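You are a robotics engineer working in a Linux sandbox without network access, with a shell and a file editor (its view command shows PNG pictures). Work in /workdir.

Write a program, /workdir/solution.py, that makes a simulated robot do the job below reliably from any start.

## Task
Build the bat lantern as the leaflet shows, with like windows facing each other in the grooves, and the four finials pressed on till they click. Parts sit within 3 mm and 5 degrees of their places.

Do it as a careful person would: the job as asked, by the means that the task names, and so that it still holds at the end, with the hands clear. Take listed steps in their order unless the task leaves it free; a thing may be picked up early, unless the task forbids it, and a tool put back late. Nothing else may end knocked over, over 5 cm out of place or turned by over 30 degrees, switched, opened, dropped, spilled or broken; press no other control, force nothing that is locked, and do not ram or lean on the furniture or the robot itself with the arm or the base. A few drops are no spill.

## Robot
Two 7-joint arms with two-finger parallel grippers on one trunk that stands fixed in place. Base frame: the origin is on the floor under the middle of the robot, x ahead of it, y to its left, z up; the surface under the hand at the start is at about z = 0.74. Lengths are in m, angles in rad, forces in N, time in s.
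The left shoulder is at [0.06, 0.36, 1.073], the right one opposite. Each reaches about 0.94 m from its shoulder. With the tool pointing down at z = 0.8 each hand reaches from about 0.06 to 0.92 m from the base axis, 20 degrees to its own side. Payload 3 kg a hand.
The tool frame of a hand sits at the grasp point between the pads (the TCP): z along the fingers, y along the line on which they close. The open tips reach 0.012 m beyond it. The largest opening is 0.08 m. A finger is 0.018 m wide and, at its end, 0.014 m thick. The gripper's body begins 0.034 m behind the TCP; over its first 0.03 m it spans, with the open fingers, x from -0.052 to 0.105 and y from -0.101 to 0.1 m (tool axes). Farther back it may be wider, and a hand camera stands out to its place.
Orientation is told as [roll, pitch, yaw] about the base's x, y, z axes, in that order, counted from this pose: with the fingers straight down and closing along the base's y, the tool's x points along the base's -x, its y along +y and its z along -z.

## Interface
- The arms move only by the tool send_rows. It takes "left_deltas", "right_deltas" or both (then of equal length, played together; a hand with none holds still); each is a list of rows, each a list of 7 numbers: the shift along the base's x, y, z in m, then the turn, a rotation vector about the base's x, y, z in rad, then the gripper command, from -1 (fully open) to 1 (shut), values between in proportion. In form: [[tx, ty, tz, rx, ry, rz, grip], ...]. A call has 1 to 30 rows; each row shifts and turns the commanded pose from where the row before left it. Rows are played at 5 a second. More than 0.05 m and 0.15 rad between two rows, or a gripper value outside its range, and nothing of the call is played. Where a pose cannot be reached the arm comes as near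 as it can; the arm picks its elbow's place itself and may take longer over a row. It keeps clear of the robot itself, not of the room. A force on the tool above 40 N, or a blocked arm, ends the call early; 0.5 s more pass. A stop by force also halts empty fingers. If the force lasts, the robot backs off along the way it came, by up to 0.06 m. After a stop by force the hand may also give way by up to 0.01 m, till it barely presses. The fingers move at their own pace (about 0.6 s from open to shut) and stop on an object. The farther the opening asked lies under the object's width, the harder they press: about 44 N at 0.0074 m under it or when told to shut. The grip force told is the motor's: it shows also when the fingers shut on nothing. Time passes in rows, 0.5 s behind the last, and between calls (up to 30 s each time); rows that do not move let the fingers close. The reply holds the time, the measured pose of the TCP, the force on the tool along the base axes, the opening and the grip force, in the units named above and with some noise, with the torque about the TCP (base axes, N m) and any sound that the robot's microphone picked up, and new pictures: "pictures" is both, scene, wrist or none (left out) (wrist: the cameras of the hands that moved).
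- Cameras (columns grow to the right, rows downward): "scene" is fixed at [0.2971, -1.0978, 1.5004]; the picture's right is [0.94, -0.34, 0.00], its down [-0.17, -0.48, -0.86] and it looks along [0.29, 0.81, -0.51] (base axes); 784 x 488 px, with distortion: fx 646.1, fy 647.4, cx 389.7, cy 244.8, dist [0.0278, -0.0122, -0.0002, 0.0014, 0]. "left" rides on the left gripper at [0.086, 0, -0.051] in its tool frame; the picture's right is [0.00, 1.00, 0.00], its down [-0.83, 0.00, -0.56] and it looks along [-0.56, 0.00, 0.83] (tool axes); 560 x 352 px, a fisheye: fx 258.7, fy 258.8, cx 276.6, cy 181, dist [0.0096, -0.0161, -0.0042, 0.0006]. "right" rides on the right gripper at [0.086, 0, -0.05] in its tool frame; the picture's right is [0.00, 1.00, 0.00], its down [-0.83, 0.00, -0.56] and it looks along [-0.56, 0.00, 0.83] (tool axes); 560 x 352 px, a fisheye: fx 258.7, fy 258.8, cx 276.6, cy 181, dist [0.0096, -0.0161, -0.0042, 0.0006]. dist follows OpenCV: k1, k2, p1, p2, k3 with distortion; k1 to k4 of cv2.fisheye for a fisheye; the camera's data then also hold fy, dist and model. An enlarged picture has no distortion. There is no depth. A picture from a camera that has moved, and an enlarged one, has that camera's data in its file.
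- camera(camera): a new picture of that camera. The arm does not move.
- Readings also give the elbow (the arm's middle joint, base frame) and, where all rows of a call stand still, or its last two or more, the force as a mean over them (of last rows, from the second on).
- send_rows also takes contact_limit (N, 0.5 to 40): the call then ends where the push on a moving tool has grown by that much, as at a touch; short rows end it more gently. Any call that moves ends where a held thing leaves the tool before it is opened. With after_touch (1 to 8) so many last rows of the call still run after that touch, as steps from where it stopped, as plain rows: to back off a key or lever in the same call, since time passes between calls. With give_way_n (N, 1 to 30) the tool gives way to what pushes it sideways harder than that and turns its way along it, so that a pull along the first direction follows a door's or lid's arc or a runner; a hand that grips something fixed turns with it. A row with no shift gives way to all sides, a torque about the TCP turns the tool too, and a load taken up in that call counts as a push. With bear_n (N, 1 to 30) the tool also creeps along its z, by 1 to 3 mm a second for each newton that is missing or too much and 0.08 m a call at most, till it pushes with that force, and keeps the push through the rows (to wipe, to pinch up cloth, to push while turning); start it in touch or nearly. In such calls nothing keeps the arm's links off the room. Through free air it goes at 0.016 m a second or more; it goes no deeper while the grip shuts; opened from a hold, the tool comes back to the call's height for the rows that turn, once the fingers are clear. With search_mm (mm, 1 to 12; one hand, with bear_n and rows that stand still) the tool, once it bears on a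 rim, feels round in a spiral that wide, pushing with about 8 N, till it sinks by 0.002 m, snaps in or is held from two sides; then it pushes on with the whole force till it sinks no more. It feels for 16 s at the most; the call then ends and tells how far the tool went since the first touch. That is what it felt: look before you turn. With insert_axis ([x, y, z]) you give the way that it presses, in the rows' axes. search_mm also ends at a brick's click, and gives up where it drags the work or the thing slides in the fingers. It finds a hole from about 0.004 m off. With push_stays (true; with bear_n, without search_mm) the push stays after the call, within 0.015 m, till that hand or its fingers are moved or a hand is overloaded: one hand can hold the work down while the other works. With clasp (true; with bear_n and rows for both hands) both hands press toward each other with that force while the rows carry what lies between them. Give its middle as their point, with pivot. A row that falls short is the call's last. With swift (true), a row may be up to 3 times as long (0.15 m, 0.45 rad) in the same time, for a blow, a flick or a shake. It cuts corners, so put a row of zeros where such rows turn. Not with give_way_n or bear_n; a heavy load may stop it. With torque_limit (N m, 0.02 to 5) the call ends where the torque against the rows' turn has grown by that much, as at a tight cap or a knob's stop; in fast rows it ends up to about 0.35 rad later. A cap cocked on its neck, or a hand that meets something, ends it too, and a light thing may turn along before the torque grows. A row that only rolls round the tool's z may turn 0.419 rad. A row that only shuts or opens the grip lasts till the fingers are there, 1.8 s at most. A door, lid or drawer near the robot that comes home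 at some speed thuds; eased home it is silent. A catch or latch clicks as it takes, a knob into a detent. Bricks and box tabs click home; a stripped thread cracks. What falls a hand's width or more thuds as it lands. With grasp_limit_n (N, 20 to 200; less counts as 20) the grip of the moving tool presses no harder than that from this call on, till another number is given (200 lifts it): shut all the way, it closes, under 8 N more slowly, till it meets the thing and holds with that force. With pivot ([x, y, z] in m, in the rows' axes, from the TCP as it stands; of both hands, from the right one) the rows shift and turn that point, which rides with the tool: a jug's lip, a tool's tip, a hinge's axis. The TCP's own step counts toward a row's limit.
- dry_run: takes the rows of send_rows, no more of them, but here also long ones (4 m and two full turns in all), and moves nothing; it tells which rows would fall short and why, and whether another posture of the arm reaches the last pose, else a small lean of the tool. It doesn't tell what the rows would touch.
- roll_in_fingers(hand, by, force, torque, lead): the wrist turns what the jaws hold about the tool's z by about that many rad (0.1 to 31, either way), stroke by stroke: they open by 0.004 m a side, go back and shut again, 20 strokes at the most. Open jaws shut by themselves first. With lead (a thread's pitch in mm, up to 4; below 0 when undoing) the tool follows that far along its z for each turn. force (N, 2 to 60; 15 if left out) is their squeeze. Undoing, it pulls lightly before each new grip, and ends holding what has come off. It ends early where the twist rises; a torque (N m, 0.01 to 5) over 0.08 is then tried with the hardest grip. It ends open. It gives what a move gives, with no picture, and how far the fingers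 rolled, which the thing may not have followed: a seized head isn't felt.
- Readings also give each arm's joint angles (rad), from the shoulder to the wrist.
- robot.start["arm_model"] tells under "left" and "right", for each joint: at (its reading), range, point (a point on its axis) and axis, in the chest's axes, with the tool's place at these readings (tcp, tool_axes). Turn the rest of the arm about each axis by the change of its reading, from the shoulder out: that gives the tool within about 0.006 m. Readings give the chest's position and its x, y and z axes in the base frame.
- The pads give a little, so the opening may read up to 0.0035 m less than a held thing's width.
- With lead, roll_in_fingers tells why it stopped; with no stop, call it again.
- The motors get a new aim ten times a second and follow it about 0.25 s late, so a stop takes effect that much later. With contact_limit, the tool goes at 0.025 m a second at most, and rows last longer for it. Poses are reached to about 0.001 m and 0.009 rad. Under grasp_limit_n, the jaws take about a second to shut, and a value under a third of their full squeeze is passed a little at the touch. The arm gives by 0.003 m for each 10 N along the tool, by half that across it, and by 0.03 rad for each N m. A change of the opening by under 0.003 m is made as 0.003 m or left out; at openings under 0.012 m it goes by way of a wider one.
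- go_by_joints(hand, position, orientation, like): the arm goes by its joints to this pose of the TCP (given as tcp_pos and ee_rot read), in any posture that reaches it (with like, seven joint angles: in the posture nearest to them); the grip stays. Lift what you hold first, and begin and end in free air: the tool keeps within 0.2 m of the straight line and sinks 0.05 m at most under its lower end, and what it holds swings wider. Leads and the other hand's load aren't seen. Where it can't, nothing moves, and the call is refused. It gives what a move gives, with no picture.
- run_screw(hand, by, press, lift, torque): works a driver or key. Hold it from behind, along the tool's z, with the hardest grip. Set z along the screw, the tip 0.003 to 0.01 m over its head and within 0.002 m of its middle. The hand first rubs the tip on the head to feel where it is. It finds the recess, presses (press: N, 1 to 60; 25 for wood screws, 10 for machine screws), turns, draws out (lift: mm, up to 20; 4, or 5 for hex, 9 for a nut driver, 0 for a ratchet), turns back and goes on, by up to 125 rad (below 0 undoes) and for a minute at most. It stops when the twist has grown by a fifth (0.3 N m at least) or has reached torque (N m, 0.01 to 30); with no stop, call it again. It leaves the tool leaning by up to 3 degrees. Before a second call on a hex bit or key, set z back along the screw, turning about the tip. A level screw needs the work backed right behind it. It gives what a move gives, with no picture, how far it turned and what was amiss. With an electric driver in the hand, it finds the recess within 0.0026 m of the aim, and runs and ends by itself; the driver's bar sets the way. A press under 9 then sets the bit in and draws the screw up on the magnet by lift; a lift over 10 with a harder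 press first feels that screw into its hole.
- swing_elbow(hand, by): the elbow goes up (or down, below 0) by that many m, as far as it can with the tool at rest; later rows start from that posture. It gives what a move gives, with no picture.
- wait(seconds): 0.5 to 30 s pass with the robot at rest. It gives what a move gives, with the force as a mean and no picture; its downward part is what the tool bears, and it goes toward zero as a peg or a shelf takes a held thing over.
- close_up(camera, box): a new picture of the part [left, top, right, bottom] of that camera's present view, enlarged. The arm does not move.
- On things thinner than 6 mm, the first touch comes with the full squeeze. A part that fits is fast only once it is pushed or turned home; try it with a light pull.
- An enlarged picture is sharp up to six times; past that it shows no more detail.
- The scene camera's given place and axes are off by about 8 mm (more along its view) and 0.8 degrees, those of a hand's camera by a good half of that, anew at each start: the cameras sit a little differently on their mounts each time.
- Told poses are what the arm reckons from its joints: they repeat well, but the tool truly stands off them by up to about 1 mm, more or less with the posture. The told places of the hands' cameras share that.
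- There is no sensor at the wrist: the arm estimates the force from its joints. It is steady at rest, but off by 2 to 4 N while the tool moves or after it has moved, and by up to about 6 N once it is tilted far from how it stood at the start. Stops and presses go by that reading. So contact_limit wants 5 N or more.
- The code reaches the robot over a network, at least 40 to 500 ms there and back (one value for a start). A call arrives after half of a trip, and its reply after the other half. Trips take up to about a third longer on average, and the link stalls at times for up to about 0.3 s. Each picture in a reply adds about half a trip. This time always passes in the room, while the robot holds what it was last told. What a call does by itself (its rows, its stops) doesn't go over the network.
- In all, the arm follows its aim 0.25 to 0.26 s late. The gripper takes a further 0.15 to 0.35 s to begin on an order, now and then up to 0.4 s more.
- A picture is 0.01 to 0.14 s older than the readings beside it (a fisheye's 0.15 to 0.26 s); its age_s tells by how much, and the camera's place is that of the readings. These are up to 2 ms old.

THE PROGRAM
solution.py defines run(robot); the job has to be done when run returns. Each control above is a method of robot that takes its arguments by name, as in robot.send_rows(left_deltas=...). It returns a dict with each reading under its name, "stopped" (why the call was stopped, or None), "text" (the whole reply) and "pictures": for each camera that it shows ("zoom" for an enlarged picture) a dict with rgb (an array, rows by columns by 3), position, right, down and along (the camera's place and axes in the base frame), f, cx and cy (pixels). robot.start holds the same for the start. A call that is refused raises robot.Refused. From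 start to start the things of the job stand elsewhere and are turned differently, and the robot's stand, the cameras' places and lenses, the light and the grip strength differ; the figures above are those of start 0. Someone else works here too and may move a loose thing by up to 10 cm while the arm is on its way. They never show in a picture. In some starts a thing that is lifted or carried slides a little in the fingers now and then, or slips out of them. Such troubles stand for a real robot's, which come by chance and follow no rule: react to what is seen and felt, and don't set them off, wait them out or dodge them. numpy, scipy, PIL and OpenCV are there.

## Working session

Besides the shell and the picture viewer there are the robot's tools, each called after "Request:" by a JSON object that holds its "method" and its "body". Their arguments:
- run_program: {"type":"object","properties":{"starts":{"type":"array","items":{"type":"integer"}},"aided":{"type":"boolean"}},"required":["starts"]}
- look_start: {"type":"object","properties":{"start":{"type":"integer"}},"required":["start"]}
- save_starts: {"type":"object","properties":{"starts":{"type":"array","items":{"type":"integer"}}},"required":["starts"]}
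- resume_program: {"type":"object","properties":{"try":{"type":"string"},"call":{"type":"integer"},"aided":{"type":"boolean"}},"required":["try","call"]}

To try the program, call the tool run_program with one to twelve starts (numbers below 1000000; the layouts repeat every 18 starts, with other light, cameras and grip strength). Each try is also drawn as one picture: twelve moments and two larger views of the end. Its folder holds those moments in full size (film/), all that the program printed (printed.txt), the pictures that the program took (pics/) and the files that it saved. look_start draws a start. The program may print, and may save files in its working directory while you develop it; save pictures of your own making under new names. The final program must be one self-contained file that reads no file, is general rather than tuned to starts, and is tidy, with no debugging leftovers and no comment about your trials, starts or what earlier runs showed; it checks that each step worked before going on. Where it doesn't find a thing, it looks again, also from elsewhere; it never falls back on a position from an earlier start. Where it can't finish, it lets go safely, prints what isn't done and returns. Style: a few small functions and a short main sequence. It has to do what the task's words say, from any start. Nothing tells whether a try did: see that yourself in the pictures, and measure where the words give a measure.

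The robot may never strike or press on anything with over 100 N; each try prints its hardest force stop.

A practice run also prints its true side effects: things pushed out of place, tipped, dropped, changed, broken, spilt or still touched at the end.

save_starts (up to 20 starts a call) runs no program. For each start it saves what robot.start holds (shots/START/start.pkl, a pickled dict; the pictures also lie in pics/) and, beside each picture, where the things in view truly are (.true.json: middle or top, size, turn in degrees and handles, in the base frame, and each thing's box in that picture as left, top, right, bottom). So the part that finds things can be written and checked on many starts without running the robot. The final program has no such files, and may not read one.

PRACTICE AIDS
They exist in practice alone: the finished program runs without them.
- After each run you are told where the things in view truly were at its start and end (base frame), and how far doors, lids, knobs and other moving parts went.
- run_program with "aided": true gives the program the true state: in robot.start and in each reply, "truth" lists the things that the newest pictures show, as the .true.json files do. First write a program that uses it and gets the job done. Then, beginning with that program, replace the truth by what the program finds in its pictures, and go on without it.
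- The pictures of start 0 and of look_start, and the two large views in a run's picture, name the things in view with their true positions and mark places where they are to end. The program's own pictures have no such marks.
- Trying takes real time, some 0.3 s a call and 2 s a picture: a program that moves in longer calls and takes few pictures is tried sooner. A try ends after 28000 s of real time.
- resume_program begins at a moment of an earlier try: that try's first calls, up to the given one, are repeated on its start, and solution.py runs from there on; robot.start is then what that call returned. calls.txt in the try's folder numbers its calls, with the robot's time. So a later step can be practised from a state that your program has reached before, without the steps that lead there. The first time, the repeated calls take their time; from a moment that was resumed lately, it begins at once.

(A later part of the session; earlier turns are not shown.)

Request:
{"method": "run_program", "body": {"starts": [0,2,3,4,5,7], "aided": true}}

```text
start 0: the program ran to its end; ended at 1169 s after 491 calls; force stops 0; side effects: none; picture: runs/014_start0/film.png
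truly, at the start (base frame, m): lantern base middle [0.66, -0.03, 0.754], turned -90.0 degrees; pillar candle middle [0.524, 0.041, 0.775], turned -52.0 degrees; grooved post middle [0.65, 0.205, 0.804], turned -90.0 degrees; bat window middle [0.7, -0.18, 0.791], turned -90.0 degrees; grooved post middle [0.65, 0.135, 0.804], turned -90.0 degrees; bat window middle [0.77, -0.18, 0.791], turned -90.0 degrees; grooved post middle [0.725, 0.205, 0.804], turned -90.0 degrees; star window middle [0.7, -0.29, 0.791], turned -90.0 degrees; grooved post middle [0.725, 0.135, 0.804], turned -90.0 degrees; star window middle [0.77, -0.29, 0.791], turned -90.0 degrees; top frame middle [0.6, -0.18, 0.758], turned -90.0 degrees; lantern roof middle [0.735, -0.401, 0.77], turned -38.0 degrees; finial middle [0.736, 0.24, 0.753], turned 7.0 degrees; finial middle [0.78, 0.047, 0.753], turned -26.0 degrees; finial middle [0.758, 0.131, 0.753], turned -10.0 degrees; finial middle [0.614, 0.181, 0.753], turned -15.0 degrees
truly, at the end (base frame, m): lantern base middle [0.664, -0.029, 0.754], turned -91.0 degrees; pillar candle middle [0.664, -0.029, 0.785], turned -44.0 degrees; grooved post middle [0.624, -0.069, 0.811], turned -91.0 degrees; bat window middle [0.704, -0.03, 0.807], turned -91.0 degrees; grooved post middle [0.703, -0.07, 0.811], turned -91.0 degrees; bat window middle [0.624, -0.028, 0.807], turned -91.0 degrees; grooved post middle [0.625, 0.011, 0.811], turned -91.0 degrees; star window middle [0.665, 0.011, 0.807], turned 179.0 degrees; grooved post middle [0.705, 0.01, 0.811], turned 179.0 degrees; star window middle [0.664, -0.069, 0.807], turned 180.0 degrees; top frame middle [0.664, -0.029, 0.857], turned -90.0 degrees; lantern roof middle [0.664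, -0.029, 0.879], turned -90.0 degrees; finial middle [0.625, 0.011, 0.871], turned 10.0 degrees; finial middle [0.705, 0.01, 0.871], turned 87.0 degrees; finial middle [0.624, -0.069, 0.871], turned -19.0 degrees; finial middle [0.703, -0.07, 0.871], turned 78.0 degrees
The lantern is built.

start 2: the program ran to its end; ended at 549 s after 263 calls; force stops 0; side effects: none; picture: runs/014_start2/film.png
truly, at the start (base frame, m): lantern base middle [0.657, -0.065, 0.754], turned -97.0 degrees; pillar candle middle [0.563, 0.003, 0.775], turned 70.0 degrees; grooved post middle [0.678, 0.169, 0.804], turned -97.0 degrees; bat window middle [0.676, -0.219, 0.791], turned -97.0 degrees; grooved post middle [0.669, 0.1, 0.804], turned -97.0 degrees; bat window middle [0.746, -0.228, 0.791], turned -97.0 degrees; grooved post middle [0.752, 0.16, 0.804], turned -97.0 degrees; star window middle [0.662, -0.328, 0.791], turned -97.0 degrees; grooved post middle [0.743, 0.09, 0.804], turned -97.0 degrees; star window middle [0.732, -0.337, 0.791], turned -97.0 degrees; top frame middle [0.578, -0.206, 0.758], turned -97.0 degrees; lantern roof middle [0.71, -0.44, 0.771], turned 115.0 degrees; finial middle [0.704, 0.056, 0.753], turned 22.0 degrees; finial middle [0.663, 0.018, 0.753], turned -44.0 degrees; finial middle [0.776, 0.022, 0.753], turned 34.0 degrees; finial middle [0.754, -0.156, 0.753], turned 41.0 degrees
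truly, at the end (base frame, m): lantern base middle [0.658, -0.065, 0.754], turned -98.0 degrees; pillar candle middle [0.658, -0.066, 0.785], turned 65.0 degrees; grooved post middle [0.613, -0.1, 0.811], turned -98.0 degrees; bat window middle [0.698, -0.071, 0.807], turned -98.0 degrees; grooved post middle [0.692, -0.11, 0.811], turned -96.0 degrees; bat window middle [0.619, -0.061, 0.807], turned -98.0 degrees; grooved post middle [0.624, -0.021, 0.811], turned -95.0 degrees; star window middle [0.664, -0.026, 0.807], turned 172.0 degrees; grooved post middle [0.703, -0.031, 0.811], turned 173.0 degrees; star window middle [0.685, -0.175, 0.759], turned 167.0 degrees; top frame middle [0.578, -0.206, 0.758], turned -97.0 degrees; lantern roof middle [0.71, -0.44, 0.771], turned 115.0 degrees; finial middle [0.706, 0.057, 0.753], turned 25.0 degrees; finial middle [0.474, 0.0, 0.747], turned -90.0 degrees; finial middle [0.778, 0.023, 0.753], turned 39.0 degrees; finial middle [0.756, -0.154, 0.753], turned 46.0 degrees
the star window slipped out of the fingers
no way to grasp the star window
no way to grasp the star window
no way to grasp the star window
no way to grasp the star window
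no way to grasp the star window
no way to grasp the star window
no way to grasp the star window
Not done: star window, top frame, finial, finial, finial, finial, roof

start 3: the program ran to its end; ended at 36 s after 21 calls; force stops 0; side effects: none; picture: runs/014_start3/film.png
truly, at the start (base frame, m): lantern base middle [0.76, 0.07, 0.754], turned -90.0 degrees; pillar candle middle [0.871, 0.336, 0.775], turned 145.0 degrees; grooved post middle [0.75, 0.305, 0.804], turned -90.0 degrees; bat window middle [0.799, -0.08, 0.791], turned -90.0 degrees; grooved post middle [0.75, 0.235, 0.804], turned -90.0 degrees; bat window middle [0.869, -0.08, 0.791], turned -90.0 degrees; grooved post middle [0.825, 0.305, 0.804], turned -90.0 degrees; star window middle [0.799, -0.19, 0.791], turned -90.0 degrees; grooved post middle [0.825, 0.235, 0.804], turned -90.0 degrees; star window middle [0.869, -0.19, 0.791], turned -90.0 degrees; top frame middle [0.7, -0.08, 0.758], turned -90.0 degrees; lantern roof middle [0.803, -0.288, 0.771], turned -126.0 degrees; finial middle [0.817, 0.272, 0.753], turned 58.0 degrees; finial middle [0.61, 0.277, 0.747], turned 103.0 degrees; finial middle [0.642, 0.339, 0.753], turned 7.0 degrees; finial middle [0.772, 0.27, 0.753], turned 23.0 degrees
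truly, at the end (base frame, m): lantern base middle [0.76, 0.07, 0.754], turned -90.0 degrees; pillar candle middle [0.871, 0.336, 0.775], turned 145.0 degrees; grooved post middle [0.75, 0.305, 0.804], turned -90.0 degrees; bat window middle [0.799, -0.08, 0.791], turned -90.0 degrees; grooved post middle [0.75, 0.235, 0.804], turned -90.0 degrees; bat window middle [0.869, -0.08, 0.791], turned -90.0 degrees; grooved post middle [0.825, 0.305, 0.804], turned -90.0 degrees; star window middle [0.799, -0.19, 0.791], turned -90.0 degrees; grooved post middle [0.825, 0.235, 0.804], turned -90.0 degrees; star window middle [0.869, -0.19, 0.791], turned -90.0 degrees; top frame middle [0.7, -0.08, 0.758], turned -90.0 degrees; lantern roof middle [0.803, -0.288, 0.771], turned -126.0 degrees; finial middle [0.817, 0.272, 0.753], turned 58.0 degrees; finial middle [0.61, 0.277, 0.747], turned 103.0 degrees; finial middle [0.642, 0.339, 0.753], turned 7.0 degrees; finial middle [0.772, 0.27, 0.753], turned 23.0 degrees
0, in run
    try: _run(_Robot(robot))
         ~~~~^^^^^^^^^^^^^^^
  File "solution.py", line 1061, in run
    bench.survey()
    ~~~~~~~~~~~~^^
  File "solution.py", line 837, in survey
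    base = arm.calibrate(base, self.things())
  File "solution.py", line 1159, in outer
    out = inner(self, *a, **k)
  File "solution.py", line 640, in calibrate
    self.travel(self.viewpoint(moved(guess, top).mean(0), distance, heading, slant), things)
    ~~~~~~~~~~~^^^^^^^^^^^^^^^^^^^^^^^^^^^^^^^^^^^^^^^^^^^^^^^^^^^^^^^^^^^^^^^^^^^^^^^^^^^^^
  File "solution.py", line 584, in travel
    raise Trouble(f"the {self.side} arm cannot reach that far")
<run_path>.Trouble: the right arm cannot reach that far

start 4: the program ran to its end; ended at 945 s after 475 calls; force stops 2, the hardest at 41 N; side effects: none; picture: runs/014_start4/film.png
truly, at the start (base frame, m): lantern base middle [0.66, -0.08, 0.754], turned -90.0 degrees; pillar candle middle [0.54, 0.054, 0.775], turned 58.0 degrees; grooved post middle [0.65, 0.155, 0.804], turned -90.0 degrees; bat window middle [0.699, -0.23, 0.791], turned -90.0 degrees; grooved post middle [0.65, 0.085, 0.804], turned -90.0 degrees; bat window middle [0.769, -0.23, 0.791], turned -90.0 degrees; grooved post middle [0.725, 0.155, 0.804], turned -90.0 degrees; star window middle [0.699, -0.34, 0.791], turned -90.0 degrees; grooved post middle [0.725, 0.085, 0.804], turned -90.0 degrees; star window middle [0.769, -0.34, 0.791], turned -90.0 degrees; top frame middle [0.6, -0.23, 0.758], turned -90.0 degrees; lantern roof middle [0.638, -0.37, 0.771], turned -172.0 degrees; finial middle [0.812, 0.046, 0.753], turned -37.0 degrees; finial middle [0.685, 0.307, 0.747], turned 111.0 degrees; finial middle [0.528, -0.018, 0.753], turned 54.0 degrees; finial middle [0.703, 0.227, 0.753], turned 18.0 degrees
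truly, at the end (base frame, m): lantern base middle [0.663, -0.08, 0.754], turned -90.0 degrees; grooved post middle [0.623, -0.12, 0.811], turned -91.0 degrees; grooved post middle [0.702, -0.12, 0.811], turned -91.0 degrees; bat window middle [0.623, -0.079, 0.807], turned -91.0 degrees; grooved post middle [0.623, -0.04, 0.811], turned -90.0 degrees; star window middle [0.663, -0.04, 0.807], turned 180.0 degrees; grooved post middle [0.703, -0.04, 0.811], turned 179.0 degrees; star window middle [0.662, -0.12, 0.807], turned 180.0 degrees; top frame middle [0.663, -0.079, 0.857], turned -90.0 degrees; lantern roof middle [0.662, -0.079, 0.879], turned 180.0 degrees; finial middle [0.703, -0.04, 0.871], turned 129.0 degrees; finial middle [0.623, -0.12, 0.871], turned -139.0 degrees; finial middle [0.702, -0.12, 0.871], turned -102.0 degrees; finial middle [0.623, -0.04, 0.871], turned 106.0 degrees
The lantern is built.

start 5: the program ran to its end; ended at 1001 s after 470 calls; force stops 2, the hardest at 42 N; side effects: none; picture: runs/014_start5/film.png
truly, at the start (base frame, m): lantern base middle [0.696, 0.019, 0.754], turned -90.0 degrees; pillar candle middle [0.603, 0.396, 0.772], turned 5.0 degrees; grooved post middle [0.686, 0.254, 0.804], turned -90.0 degrees; bat window middle [0.736, -0.131, 0.791], turned -90.0 degrees; grooved post middle [0.686, 0.184, 0.804], turned -90.0 degrees; bat window middle [0.807, -0.131, 0.791], turned -90.0 degrees; grooved post middle [0.761, 0.254, 0.804], turned -90.0 degrees; star window middle [0.736, -0.241, 0.791], turned -90.0 degrees; grooved post middle [0.761, 0.184, 0.804], turned -90.0 degrees; star window middle [0.807, -0.241, 0.791], turned -90.0 degrees; top frame middle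 [0.637, -0.132, 0.758], turned -90.0 degrees; lantern roof middle [0.64, -0.333, 0.771], turned -54.0 degrees; finial middle [0.797, 0.171, 0.753], turned -49.0 degrees; finial middle [0.603, 0.27, 0.753], turned 61.0 degrees; finial middle [0.792, 0.26, 0.753], turned -59.0 degrees; finial middle [0.669, 0.358, 0.753], turned -7.0 degrees
truly, at the end (base frame, m): lantern base middle [0.698, 0.016, 0.754], turned -90.0 degrees; grooved post middle [0.658, -0.025, 0.811], turned -90.0 degrees; bat window middle [0.738, 0.015, 0.807], turned -90.0 degrees; grooved post middle [0.738, -0.025, 0.811], turned -90.0 degrees; bat window middle [0.658, 0.015, 0.807], turned -90.0 degrees; grooved post middle [0.658, 0.056, 0.811], turned -89.0 degrees; star window middle [0.698, 0.055, 0.807], turned 180.0 degrees; grooved post middle [0.738, 0.055, 0.811], turned 180.0 degrees; star window middle [0.698, -0.025, 0.807], turned 180.0 degrees; top frame middle [0.698, 0.016, 0.857], turned -90.0 degrees; lantern roof middle [0.698, 0.015, 0.879], turned -90.0 degrees; finial middle [0.658, -0.025, 0.871], turned -15.0 degrees; finial middle [0.738, 0.055, 0.871], turned 78.0 degrees; finial middle [0.658, 0.056, 0.871], turned -15.0 degrees; finial middle [0.738, -0.025, 0.871], turned 75.0 degrees
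the roof slipped out of the fingers
The lantern is built.

start 7: the program ran to its end; ended at 1259 s after 564 calls; force stops 3, the hardest at 42 N; side effects: none; picture: runs/014_start7/film.png
truly, at the start (base frame, m): lantern base middle [0.654, -0.01, 0.754], turned -87.0 degrees; pillar candle middle [0.651, 0.101, 0.775], turned -6.0 degrees; grooved post middle [0.633, 0.224, 0.804], turned -87.0 degrees; bat window middle [0.702, -0.158, 0.791], turned -87.0 degrees; grooved post middle [0.636, 0.154, 0.804], turned -87.0 degrees; bat window middle [0.772, -0.154, 0.791], turned -87.0 degrees; grooved post middle [0.708, 0.228, 0.804], turned -87.0 degrees; star window middle [0.707, -0.268, 0.791], turned -87.0 degrees; grooved post middle [0.711, 0.158, 0.804], turned -87.0 degrees; star window middle [0.775, -0.264, 0.791], turned -87.0 degrees; top frame middle [0.601, -0.163, 0.758], turned -87.0 degrees; lantern roof middle [0.671, -0.374, 0.771], turned -126.0 degrees; finial middle [0.687, 0.272, 0.753], turned 72.0 degrees; finial middle [0.735, 0.085, 0.753], turned -1.0 degrees; finial middle [0.672, 0.324, 0.753], turned -45.0 degrees; finial middle [0.764, 0.309, 0.753], turned 13.0 degrees
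truly, at the end (base frame, m): lantern base middle [0.657, -0.008, 0.754], turned -88.0 degrees; grooved post middle [0.619, -0.049, 0.811], turned -86.0 degrees; bat window middle [0.698, -0.007, 0.807], turned -89.0 degrees; grooved post middle [0.699, -0.046, 0.811], turned -86.0 degrees; bat window middle [0.617, -0.009, 0.807], turned -88.0 degrees; grooved post middle [0.616, 0.031, 0.811], turned -86.0 degrees; star window middle [0.656, 0.033, 0.807], turned -179.0 degrees; grooved post middle [0.696, 0.034, 0.811], turned -176.0 degrees; star window middle [0.659, -0.048, 0.807], turned -179.0 degrees; top frame middle [0.657, -0.008, 0.857], turned -88.0 degrees; lantern roof middle [0.657, -0.007, 0.88], turned -178.0 degrees; finial middle [0.696, 0.034, 0.872], turned 48.0 degrees; finial middle [0.699, -0.046, 0.871], turned 19.0 degrees; finial middle [0.616, 0.031, 0.871], turned 107.0 degrees; finial middle [0.618, -0.049, 0.872], turned 37.0 degrees
the finial slipped out of the fingers
the roof does not go in
The lantern is built.
```

```bash
cd /workdir; ls; ls runs | tail -20; cat /tmp/p3.txt | tail -60; wc -l src/*.py dev/logx.py
```

```text
dev
pics
runs
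shots
solution.py
src
start0
009_start0
010_start0
010_start1
010_start5
010_start6
011_start0
012_start0
012_start1
012_start5
012_start7
013_start0
013_start1
013_start5
013_start7
014_start0
014_start2
014_start3
014_start4
014_start5
014_start7
   post seed3 L14 #2 at [19. 94.  9.] top34 NONE
   post seed5 L12 #5 at [-30.  94.   9.] top19 NONE
   post seed7 L17 #4 at [-47. -48.  25.] top110 NONE
   post seed14 L2 #5 at [-21.  41.  25.] top-122 NONE
   post seed19 L10 #3 at [ 2. 48. 25.] top-127 pos:l-127/-15>0/-14*(29.9) pos:r0/0>0/0*(21.7) pos:r0/0>0/0*(21.7) pos:r0/0>0/0*(21.7) pos:r0/0>0/0*(21.7)
   post seed22 L13 #3 at [  8. 115.   9.] top165 NONE
   post seed25 L9 #2 at [-20.  72.   9.] top8 NONE
   post seed0 L15 #4 at [-4. 50. 25.] top-155 pos:l-154/45>-89/-45(16.7)
   post seed1 L8 #4 at [-2. 92.  9.] top-172 pos:r10/-14>180/-14*(26.5) pos:r0/0>0/0*(21.8) pos:r0/45>91/-45(11.0)
   post seed4 L13 #5 at [-50. 207.   9.] top64 pos:l63/45>-90/-45(14.0)
== bat window 0 / 34 moves [] time 0.0
   bat window seed0 L15 #7 at [-163.  -15.   -4.] top-180 NONE
   bat window seed1 L8 #7 at [-110.  -10.    2.] top8 NONE
   bat window seed2 L15 #6 at [116. -28.   1.] top-110 NONE
   bat window seed3 L14 #6 at [116. -39.   2.] top48 NONE
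   bat window seed4 L13 #7 at [-127.  -50.    2.] top-60 NONE
   bat window seed5 L12 #7 at [-119.   -4.    2.] top61 NONE
   bat window seed7 L17 #7 at [-96. -43.   2.] top99 NONE
   bat window seed8 L12 #6 at [125. -62.   1.] top-164 NONE
== star window 0 / 32 moves [] time 0.0
   star window seed0 L15 #9 at [-130.  -68.    2.] top-180 NONE
   star window seed2 L15 #8 at [ -42. -253.    2.] top151 NONE
   star window seed3 L14 #8 at [   4. -345.    1.] top173 NONE
   star window seed4 L13 #9 at [110.   7.   2.] top83 NONE
   star window seed5 L12 #9 at [110. -61.   2.] top-7 NONE
   star window seed7 L17 #9 at [ 164. -277.    2.] top80 NONE
   star window seed8 L12 #8 at [  70. -345.    1.] top-128 NONE
   star window seed11 L2 #8 at [ -10. -275.    2.] top-83 NONE
== candle 26 / 40 moves [ 0  0 24  2] time 0.9
   candle seed0 L15 #1 at [  7. -40.  31.] top11 NONE
   candle seed3 L14 #1 at [-77. 225.  15.] top34 NONE
   candle seed4 L13 #1 at [122.  32.  15.] top-141 NONE
   candle seed24 L6 #1 at [-40. 121.  15.] top137 NONE
   candle seed25 L9 #1 at [  7. 113.  15.] top-70 NONE
   candle seed26 L15 #1 at [ 75. 281.  15.] top-68 NONE
   candle seed30 L1 #1 at [ 33. 112.  15.] top141 NONE
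   candle seed31 L9 #1 at [100. 267.  15.] top-109 NONE
   candle seed1 L8 #1 at [ 16. -50.  31.] top110 can:l-67/-30>-30/44*(13.8) can:l-30/0>-28/0(1.7)
   candle seed2 L15 #1 at [  7. 104.  15.] top-145 can:l36/-30>-59/44*(13.6) can:l-29/0>-29/0(2.1)
   candle seed5 L12 #1 at [-29.  47.  31.] top19 can:l19/0>0/0*(21.8) can:l180/-30>-30/44*(12.8) can:l-30/0>-30/0(1.9)
== top frame 13 / 13 moves [ 0 13] time 0.3
   top frame seed4 L13 #10 at [-119.   17.    3.] top0 top:r3/0>0/0(2.0)
   top frame seed5 L12 #10 at [-125.  -53.    3.] top0 top:r-16/0>90/0(2.0)
   top frame seed7 L17 #10 at [-124.  -43.    3.] top0 top:r6/0>-2/0(1.9)
== finial 30 / 40 moves [ 0  0 11 17  2] time 15.9
   finial seed7 L17 #13 at [99. 38.  7.] top162 NONE
   finial seed11 L2 #11 at [84. 34.  7.] top60 NONE
   finial seed13 L16 #14 at [-72.  -9.   7.] top-5 NONE
   finial seed16 L9 #13 at [71.  8.  7.] top-129 NONE
   finial seed18 L16 #12 at [74. 14.  7.] top-11 NONE
   finial seed22 L13 #12 at [99. 32.  7.] top-160 NONE
   finial seed25 L9 #11 at [-84.   8.   7.] top8 NONE
   finial seed29 L16 #11 at [81. 18.  7.] top47 NONE
   finial seed0 L15 #13 at [-44. 197.   7.] top-68 fin:r112/-30>90/44*(14.0) fin:r29/0>31/0(4.0)
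   finial seed1 L8 #13 at [-32. -94.   7.] top110 fin:r97/-15>-15/-14*(25.7) fin:l180/-30>0/44*(13.0) fin:r30/0>32/0(4.0)
   finial seed2 L15 #12 at [-98. 156.   7.] top-145 fin:l-143/45>0/-29*(13.7) fin:r30/0>31/0(4.5)
== roof 40 / 40 moves [ 0 40] time 0.3
   roof seed0 L15 #15 at [ -68. -230.   26.] top0 roo:r22/0>1/0(2.5)
   roof seed1 L8 #15 at [ -85. -223.   26.] top0 roo:r-5/0>1/0(2.2)
   roof seed2 L15 #15 at [-108. -322.   25.] top0 roo:r36/0>1/0(2.4)
  171 src/a_geo.py
  103 src/b_shapes.py
  201 src/c_see.py
  174 src/d_arm.py
   72 src/e_plan.py
  352 src/f_job.py
  119 dev/logx.py
 1192 total
```

```bash
cd /workdir; cat src/a_geo.py src/b_shapes.py
```

```text
"""Builds the bat lantern: candle, posts, windows, top frame, finials, roof.

Every part is found by fitting its shape to the edges in the hand cameras' pictures. Grasps are
planned against what was found, and each part is aimed by sight, felt home and then looked at.
Poses are 4 x 4 matrices in the base frame; shapes are written in mm.
"""
from collections import namedtuple
from contextlib import suppress
from copy import copy
from itertools import islice, product

import cv2
import numpy as np
from numpy.linalg import inv, norm
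from scipy.optimize import least_squares
from scipy.spatial import ConvexHull
from scipy.spatial.transform import Rotation

MM, DEG = 0.001, np.pi / 180
X, Y, Z = np.eye(3)
RANDOM = np.random.default_rng(1)


# ---------------------------------------------------------------- geometry

def pose(shift=(0, 0, 0), turn=(0, 0, 0)):
    """The rigid motion that turns by a rotation vector and then shifts."""
    motion = np.eye(4)
    motion[:3, :3] = cv2.Rodrigues(np.array(turn, float))[0]
    motion[:3, 3] = shift
    return motion


def spin(axis, degrees):
    return pose(turn=axis * degrees * DEG)


def at(x, y, z, yaw=0):
    return pose(np.array([x, y, z]) * MM, Z * yaw * DEG)


def raised(place, height):
    return pose(Z * height) @ place


def tilt(place):
    """Degrees between a pose's z axis and the vertical, up or down."""
    return np.arccos(np.minimum(abs(place[..., 2, 2]), 1)) / DEG


def yaw_of(place):
    return np.arctan2(place[1, 0], place[0, 0]) / DEG


def moved(motion, points):
    return np.asarray(points) @ motion[:3, :3].T + motion[:3, 3]


def step_between(start, goal):
    """Shift and rotation vector, along the base axes, that lead from one pose to another."""
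    turn = Rotation.from_matrix(goal[:3, :3] @ start[:3, :3].T).as_rotvec()
    return np.r_[goal[:3, 3] - start[:3, 3], turn]


def unit(vectors):
    return vectors / np.maximum(norm(vectors, axis=-1, keepdims=True), 1e-12)


def rectangle(half_x, half_y, z, x=0, y=0):
    return np.array([(x + i * half_x, y + j * half_y, z) for i, j in zip((1, -1, -1, 1, 1), (1, 1, -1, -1, 1))])


def circle(radius, z, x=0, y=0):
    angles = np.arange(0, 361, 15) * DEG
    return np.c_[x + radius * np.cos(angles), y + radius * np.sin(angles), np.full(25, z)]


def block(half_x, half_y, low, high, x=0, y=0):
    return np.r_[rectangle(half_x, half_y, low, x, y), rectangle(half_x, half_y, high, x, y)]


def lathed(*profile):
    return np.concatenate([circle(radius, z) for z, radius in profile])


def hull_edges(hull):
    """Each edge of a convex body as its two ends and the normals of its two faces."""
    for face, (triangle, neighbours) in enumerate(zip(hull.simplices, hull.neighbors)):
        for corner, other in zip(triangle, neighbours):
            normals = hull.equations[[face, other], :3]
            if other > face and normals[0] @ normals[1] < 0.9999:
                yield (*hull.points[triangle[triangle != corner]], *normals)


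class Shape:
    """A rigid thing made of convex bodies, with lines (points, normal) marked on their faces."""

    def __init__(self, bodies, marks=(), spacing=1.2):
        hulls = [ConvexHull(body * MM) for body in bodies]
        self.bodies = [np.unique(hull.equations.round(6), axis=0) for hull in hulls]
        edges = [edge for hull in hulls for edge in hull_edges(hull)]
        edges += [(a * MM, b * MM, normal, normal)
                  for outline, normal in marks for a, b in zip(outline, outline[1:])]
        edges = np.array(edges)
        self.corners = np.unique(edges[:, :2].reshape(-1, 3).round(6), axis=0)
        counts = np.ceil(norm(edges[:, 1] - edges[:, 0], axis=1) / (spacing * MM)).astype(int)
        shares = np.concatenate([(np.arange(count) + 0.5) / count for count in counts])
        edges = np.repeat(edges, counts, axis=0)
        self.points = edges[:, 0] + shares[:, None] * (edges[:, 1] - edges[:, 0])
        self.tangents, self.normals = unit(edges[:, 1] - edges[:, 0]), edges[:, 2:]
        bend = (edges[:, 2] * edges[:, 3]).sum(1)
        self.drawn = (bend < 0.7) | (bend > 0.9999)
        cells = np.round(self.points / (4 * MM))
        self.cloud = np.r_[self.corners, self.points[np.unique(cells, axis=0, return_index=True)[1]]]
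        self.middle = (self.corners.min(0) + self.corners.max(0)) / 2
        self.half = self.corners.max(0) - self.middle
        self.radius = norm(self.corners - self.middle, axis=1).max()

    def distance(self, points):
        """How far points lie outside the shape, never overrated; below zero inside."""
        return np.min([(points @ body[:, :3].T + body[:, 3]).max(1) for body in self.bodies], axis=0)

    def hides(self, points, eye, margin=-0.2 * MM):
        """Which of the points the shape, grown by the margin, hides from an eye."""
        hidden = np.zeros(len(points), bool)
        for body in self.bodies:
            height = points @ body[:, :3].T + body[:, 3] - margin
            climb = (eye - points) @ body[:, :3].T
            crossing = -height / np.where(abs(climb) < 1e-12, 1e-12, climb)
            enters = np.where(climb < 0, crossing, 0).max(1).clip(0)
            leaves = np.where(climb >= 0, crossing, 1).min(1).clip(None, 1)
            hidden |= enters < leaves
        return hidden


def joined(things):
    """One shape, to be seen in pictures, that is made of several (shape, pose)."""
    whole = copy(things[0][0])
    whole.bodies = [body @ inv(place) for shape, place in things for body in shape.bodies]
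    whole.points = np.concatenate([moved(place, shape.points) for shape, place in things])
    whole.tangents = np.concatenate([shape.tangents @ place[:3, :3].T for shape, place in things])
    whole.normals = np.concatenate([shape.normals @ place[:3, :3].T for shape, place in things])
    whole.drawn = np.concatenate([shape.drawn for shape, _ in things])
    whole.radius = norm(whole.points - whole.middle, axis=1).max()
    return whole


def gap(solids, things, least=0.03):
    """The least distance between two lists of (shape, pose), up to a limit."""
    for (solid, here), (thing, there) in product(solids, things):
        relative = inv(there) @ here
        if norm(moved(relative, solid.middle) - thing.middle) < solid.radius + thing.radius + least:
            for shape, points in ((thing, moved(relative, solid.cloud)), (solid, moved(inv(relative), thing.cloud))):
                near = (abs(points - shape.middle) < shape.half + least).all(1)
                least = shape.distance(points[near]).min(initial=least) if near.any() else least
    return least


def lowest(solids):
    return min(moved(place, shape.corners)[:, 2].min() for shape, place in solids)


def resting(shape, attitude, spot):
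    """The pose of a shape that is turned like the attitude, with its middle over a spot and its lowest point level with it."""
    place = pose(spot - moved(attitude, shape.middle)) @ attitude
    return raised(place, spot[2] - lowest([(shape, place)]))


def apart(shape, here, there):
    """The farthest that any point of a shape lies from itself in two poses."""
    return norm(moved(here, shape.corners) - moved(there, shape.corners), axis=1).max()


# ---------------------------------------------------------------- the kit

CORNERS = [(40, -40), (40, 40), (-40, -40), (-40, 40)]
SOCKETS = [(-10, 165), (65, 165), (-10, 235), (65, 235)]
STANDS = [(40, -150), (110, -150), (40, -260), (110, -260)]
DOWN, LYING = spin(Y, 180), spin(Y, 90)


def window_shape(half_figure):
    figure = half_figure + [(-x, z) for x, z in half_figure[::-1] if x]
    pane = [(x * 18.1 + 8 * np.cos(a), 45 + z * 28.4 + 8 * np.sin(a))
            for quarter, (x, z) in enumerate(((1, 1), (-1, 1), (-1, -1), (1, -1)))
            for a in (quarter * 90 + np.arange(0, 91, 30)) * DEG]
    return Shape([block(34.5, 1.5, 0, 90)], [(np.array([(x, depth * side, z) for x, z in line + line[:1]]), Y * side)
                                             for line, depth in ((pane, 0.45), (figure, 0.75)) for side in (1, -1)])


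def post_shape():
    groove = np.array([(9, y, z) for y, z in ((-2.1, 100.5), (-2.1, 9.5), (2.1, 9.5), (2.1, 100.5))])
    marks = [(moved(turn, outline), moved(turn, normal)) for turn in (spin(Z, a) for a in range(0, 360, 90))
             for outline, normal in ((groove, X), (rectangle(2, 2.1, 100.5, 7)[:4], Z))]
    return Shape([block(5, 5, 0, 9.5), block(9, 9, 9.5, 100.5), lathed((100.5, 3), (114.5, 3), (116, 1.5))], marks)


def frame_shape():
    """The top frame is seen as one slab with marks, and it is in the way as four bars."""
    frame = Shape([block(52, 52, -3, 3)], [(outline, Z * side) for side in (1, -1) for outline in
                                           [rectangle(29, 29, 3 * side)] + [circle(3.4, 3 * side, *xy) for xy in CORNERS]])
    frame.bodies = Shape([moved(spin(Z, a), block(11.5, 52, -3, 3, 40.5)) for a in range(0, 360, 90)]).bodies
    return frame


BASE = Shape([block(56, 56, 0, 16)], [(circle(15.6, 16), Z)] + [(rectangle(5.3, 5.3, 16, *xy), Z) for xy in CORNERS])
CANDLE = Shape([lathed((0, 15), (38.5, 15), (40, 13.5)), lathed((39, 2), (43.5, 3.9), (46, 4.3), (52, 3.1), (59, 0.2))])
POST = post_shape()
BAT = window_shape([(0, 38.1), (2.6, 42.8), (6.3, 39.9), (9.1, 44.4), (13.6, 41.7), (16.7, 47.1), (22.8, 46.3),
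                    (19.4, 53), (12.1, 55.5), (7.9, 51.2), (3.6, 50.3), (2.8, 55.7), (1.6, 53)])
STAR = window_shape([(0, 65.1), (4.7, 52.6), (17.9, 51.9), (7.8, 43.7), (11.1, 30.6), (0, 37.9)])
FRAME = frame_shape()
FINIAL = Shape([lathed((0, 7.5), (12, 7.5), (15.5, 6.1), (22, 0.5))], [(circle(3.3, 0), -Z)], spacing=0.6)
ROOF = Shape([block(28.1, 28.1, 0, 6), np.r_[block(33, 33, 6, 7.2), rectangle(6.7, 6.7, 35.4)],
              lathed((35.4, 6.5), (49, 6.5), (51, 4.8))])
BOARD = Shape([block(11.2, 11.2, 0, 9, *xy) for xy in SOCKETS] + [block(8, 40.8, 0, 12, *xy) for xy in STANDS]
              + [block(59, 4, 0, 9, -60, y) for y in (-128, -172)], [(rectangle(260, 360, 0, 120), Z)], spacing=3)
BACKDROP = Shape([np.r_[rectangle(100, 212, 0, 278), rectangle(5, 212, 262, 333)], block(10, 600, 0, 600, 395)], spacing=8)

Grip = namedtuple("Grip", "site width cost")
Kind = namedtuple("Kind", "name shape tint turns depth rests grips")


def grips(site, width, most_lean, cost=0):
    """Ways to hold a part by a site, with the fingers closing along the site's y."""
    return [Grip(site @ spin(Y, lean) @ DOWN, width * MM, cost) for lean in range(-most_lean, most_lean + 1, 15)]


POST_GRIPS = grips(at(0, 0, 89), 18, 90) + grips(at(0, 0, 60), 18, 120, cost=4) + grips(at(0, 0, 25), 18, 120, cost=6)
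WINDOW_GRIPS = grips(at(0, 0, 79), 3, 15) + grips(at(0, 0, 83, 90), 69, 60, cost=2)
FINIAL_GRIPS = grips(at(0, 0, 10.5), 15, 105) + [grip for askew in range(0, 360, 15) if askew % 180 for grip in
                                                 grips(at(0, 0, 9) @ spin(X, askew) @ LYING, 23, 30, cost=3)]
UPRIGHT_OR_LYING = [np.eye(4), LYING]
WINDOW_RESTS = [np.eye(4), spin(X, 90)]
KINDS = {kind.name: kind for kind in (
    Kind("base", BASE, (0.44, 0.38, 0.9), 4, 0, [np.eye(4)], []),
    Kind("candle", CANDLE, (0.17, 0.14, 0.9), 12, 6 * MM, UPRIGHT_OR_LYING, grips(at(0, 0, 30), 30, 90)),
    Kind("post", POST, (0.84, 0.88, -1.9), 4, 9.5 * MM, UPRIGHT_OR_LYING, POST_GRIPS),
    Kind("bat window", BAT, (1.37, 2.1, -0.8), 2, 91 * MM, WINDOW_RESTS, WINDOW_GRIPS),
    Kind("star window", STAR, (1.03, -1.7, -2), 2, 91 * MM, WINDOW_RESTS, WINDOW_GRIPS),
    Kind("top frame", FRAME, (0.44, 0.38, 0.9), 4, 15.5 * MM, [np.eye(4)],
         grips(at(0, 40.5, 0), 23, 15) + grips(at(0, 40.5, 0, 180), 23, 15)),
    Kind("finial", FINIAL, (0.49, 1.15, 0), 12, 9.5 * MM, UPRIGHT_OR_LYING, FINIAL_GRIPS),
    Kind("roof", ROOF, (-0.98, 0.73, -1), 4, 6 * MM, [np.eye(4)], grips(at(0, 0, 46.5), 13, 30)))}


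class Part:
    """One piece: its seat on the base, the points of other parts that bear it, and where it is now."""

    def __init__(self, name, seat, supports=(), holder=None):
        self.kind, self.shape = KINDS[name], KINDS[name].shape
        self.seat, self.supports, self.holder = seat, supports, holder
        self.place, self.last_seen, self.seated, self.tries = None, None, False, 0

    def lose(self):
        self.place, self.last_seen = None, self.place[:3, 3]

    def corners(self):
        return moved(self.place, self.shape.corners)


def lantern_parts():
    """All parts in the leaflet's order."""
    base = Part("base", np.eye(4))
    on_base = [(base, (*xy, 16)) for xy in CORNERS]
    posts = [Part("post", at(*xy, 6.5), on_base, at(*socket, 0)) for xy, socket in zip(CORNERS, SOCKETS)]
    windows = []
    for name, (x, y), stand in zip(["bat window"] * 2 + ["star window"] * 2, [(40, 0), (-40, 0), (0, 40), (0, -40)], STANDS):
        grooves = [(post, ((4 * u + x) / 5, (4 * v + y) / 5, 107)) for post, (u, v) in zip(posts, CORNERS) if u == x or v == y]
        windows.append(Part(name, at(x, y, 16, 90 if x else 0), grooves, at(*stand, 0, 90)))
    frame = Part("top frame", at(0, 0, 110), [(post, (*xy, 122)) for post, xy in zip(posts, CORNERS)], at(-60, -150, 12))
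    on_frame = [(frame, (*xy, 113)) for xy in CORNERS]
    return [base, Part("candle", at(0, 0, 10), on_base), *posts, *windows, frame,
            *[Part("finial", at(*xy, 113), on_frame) for xy in CORNERS], Part("roof", at(0, 0, 107), on_frame)]
```

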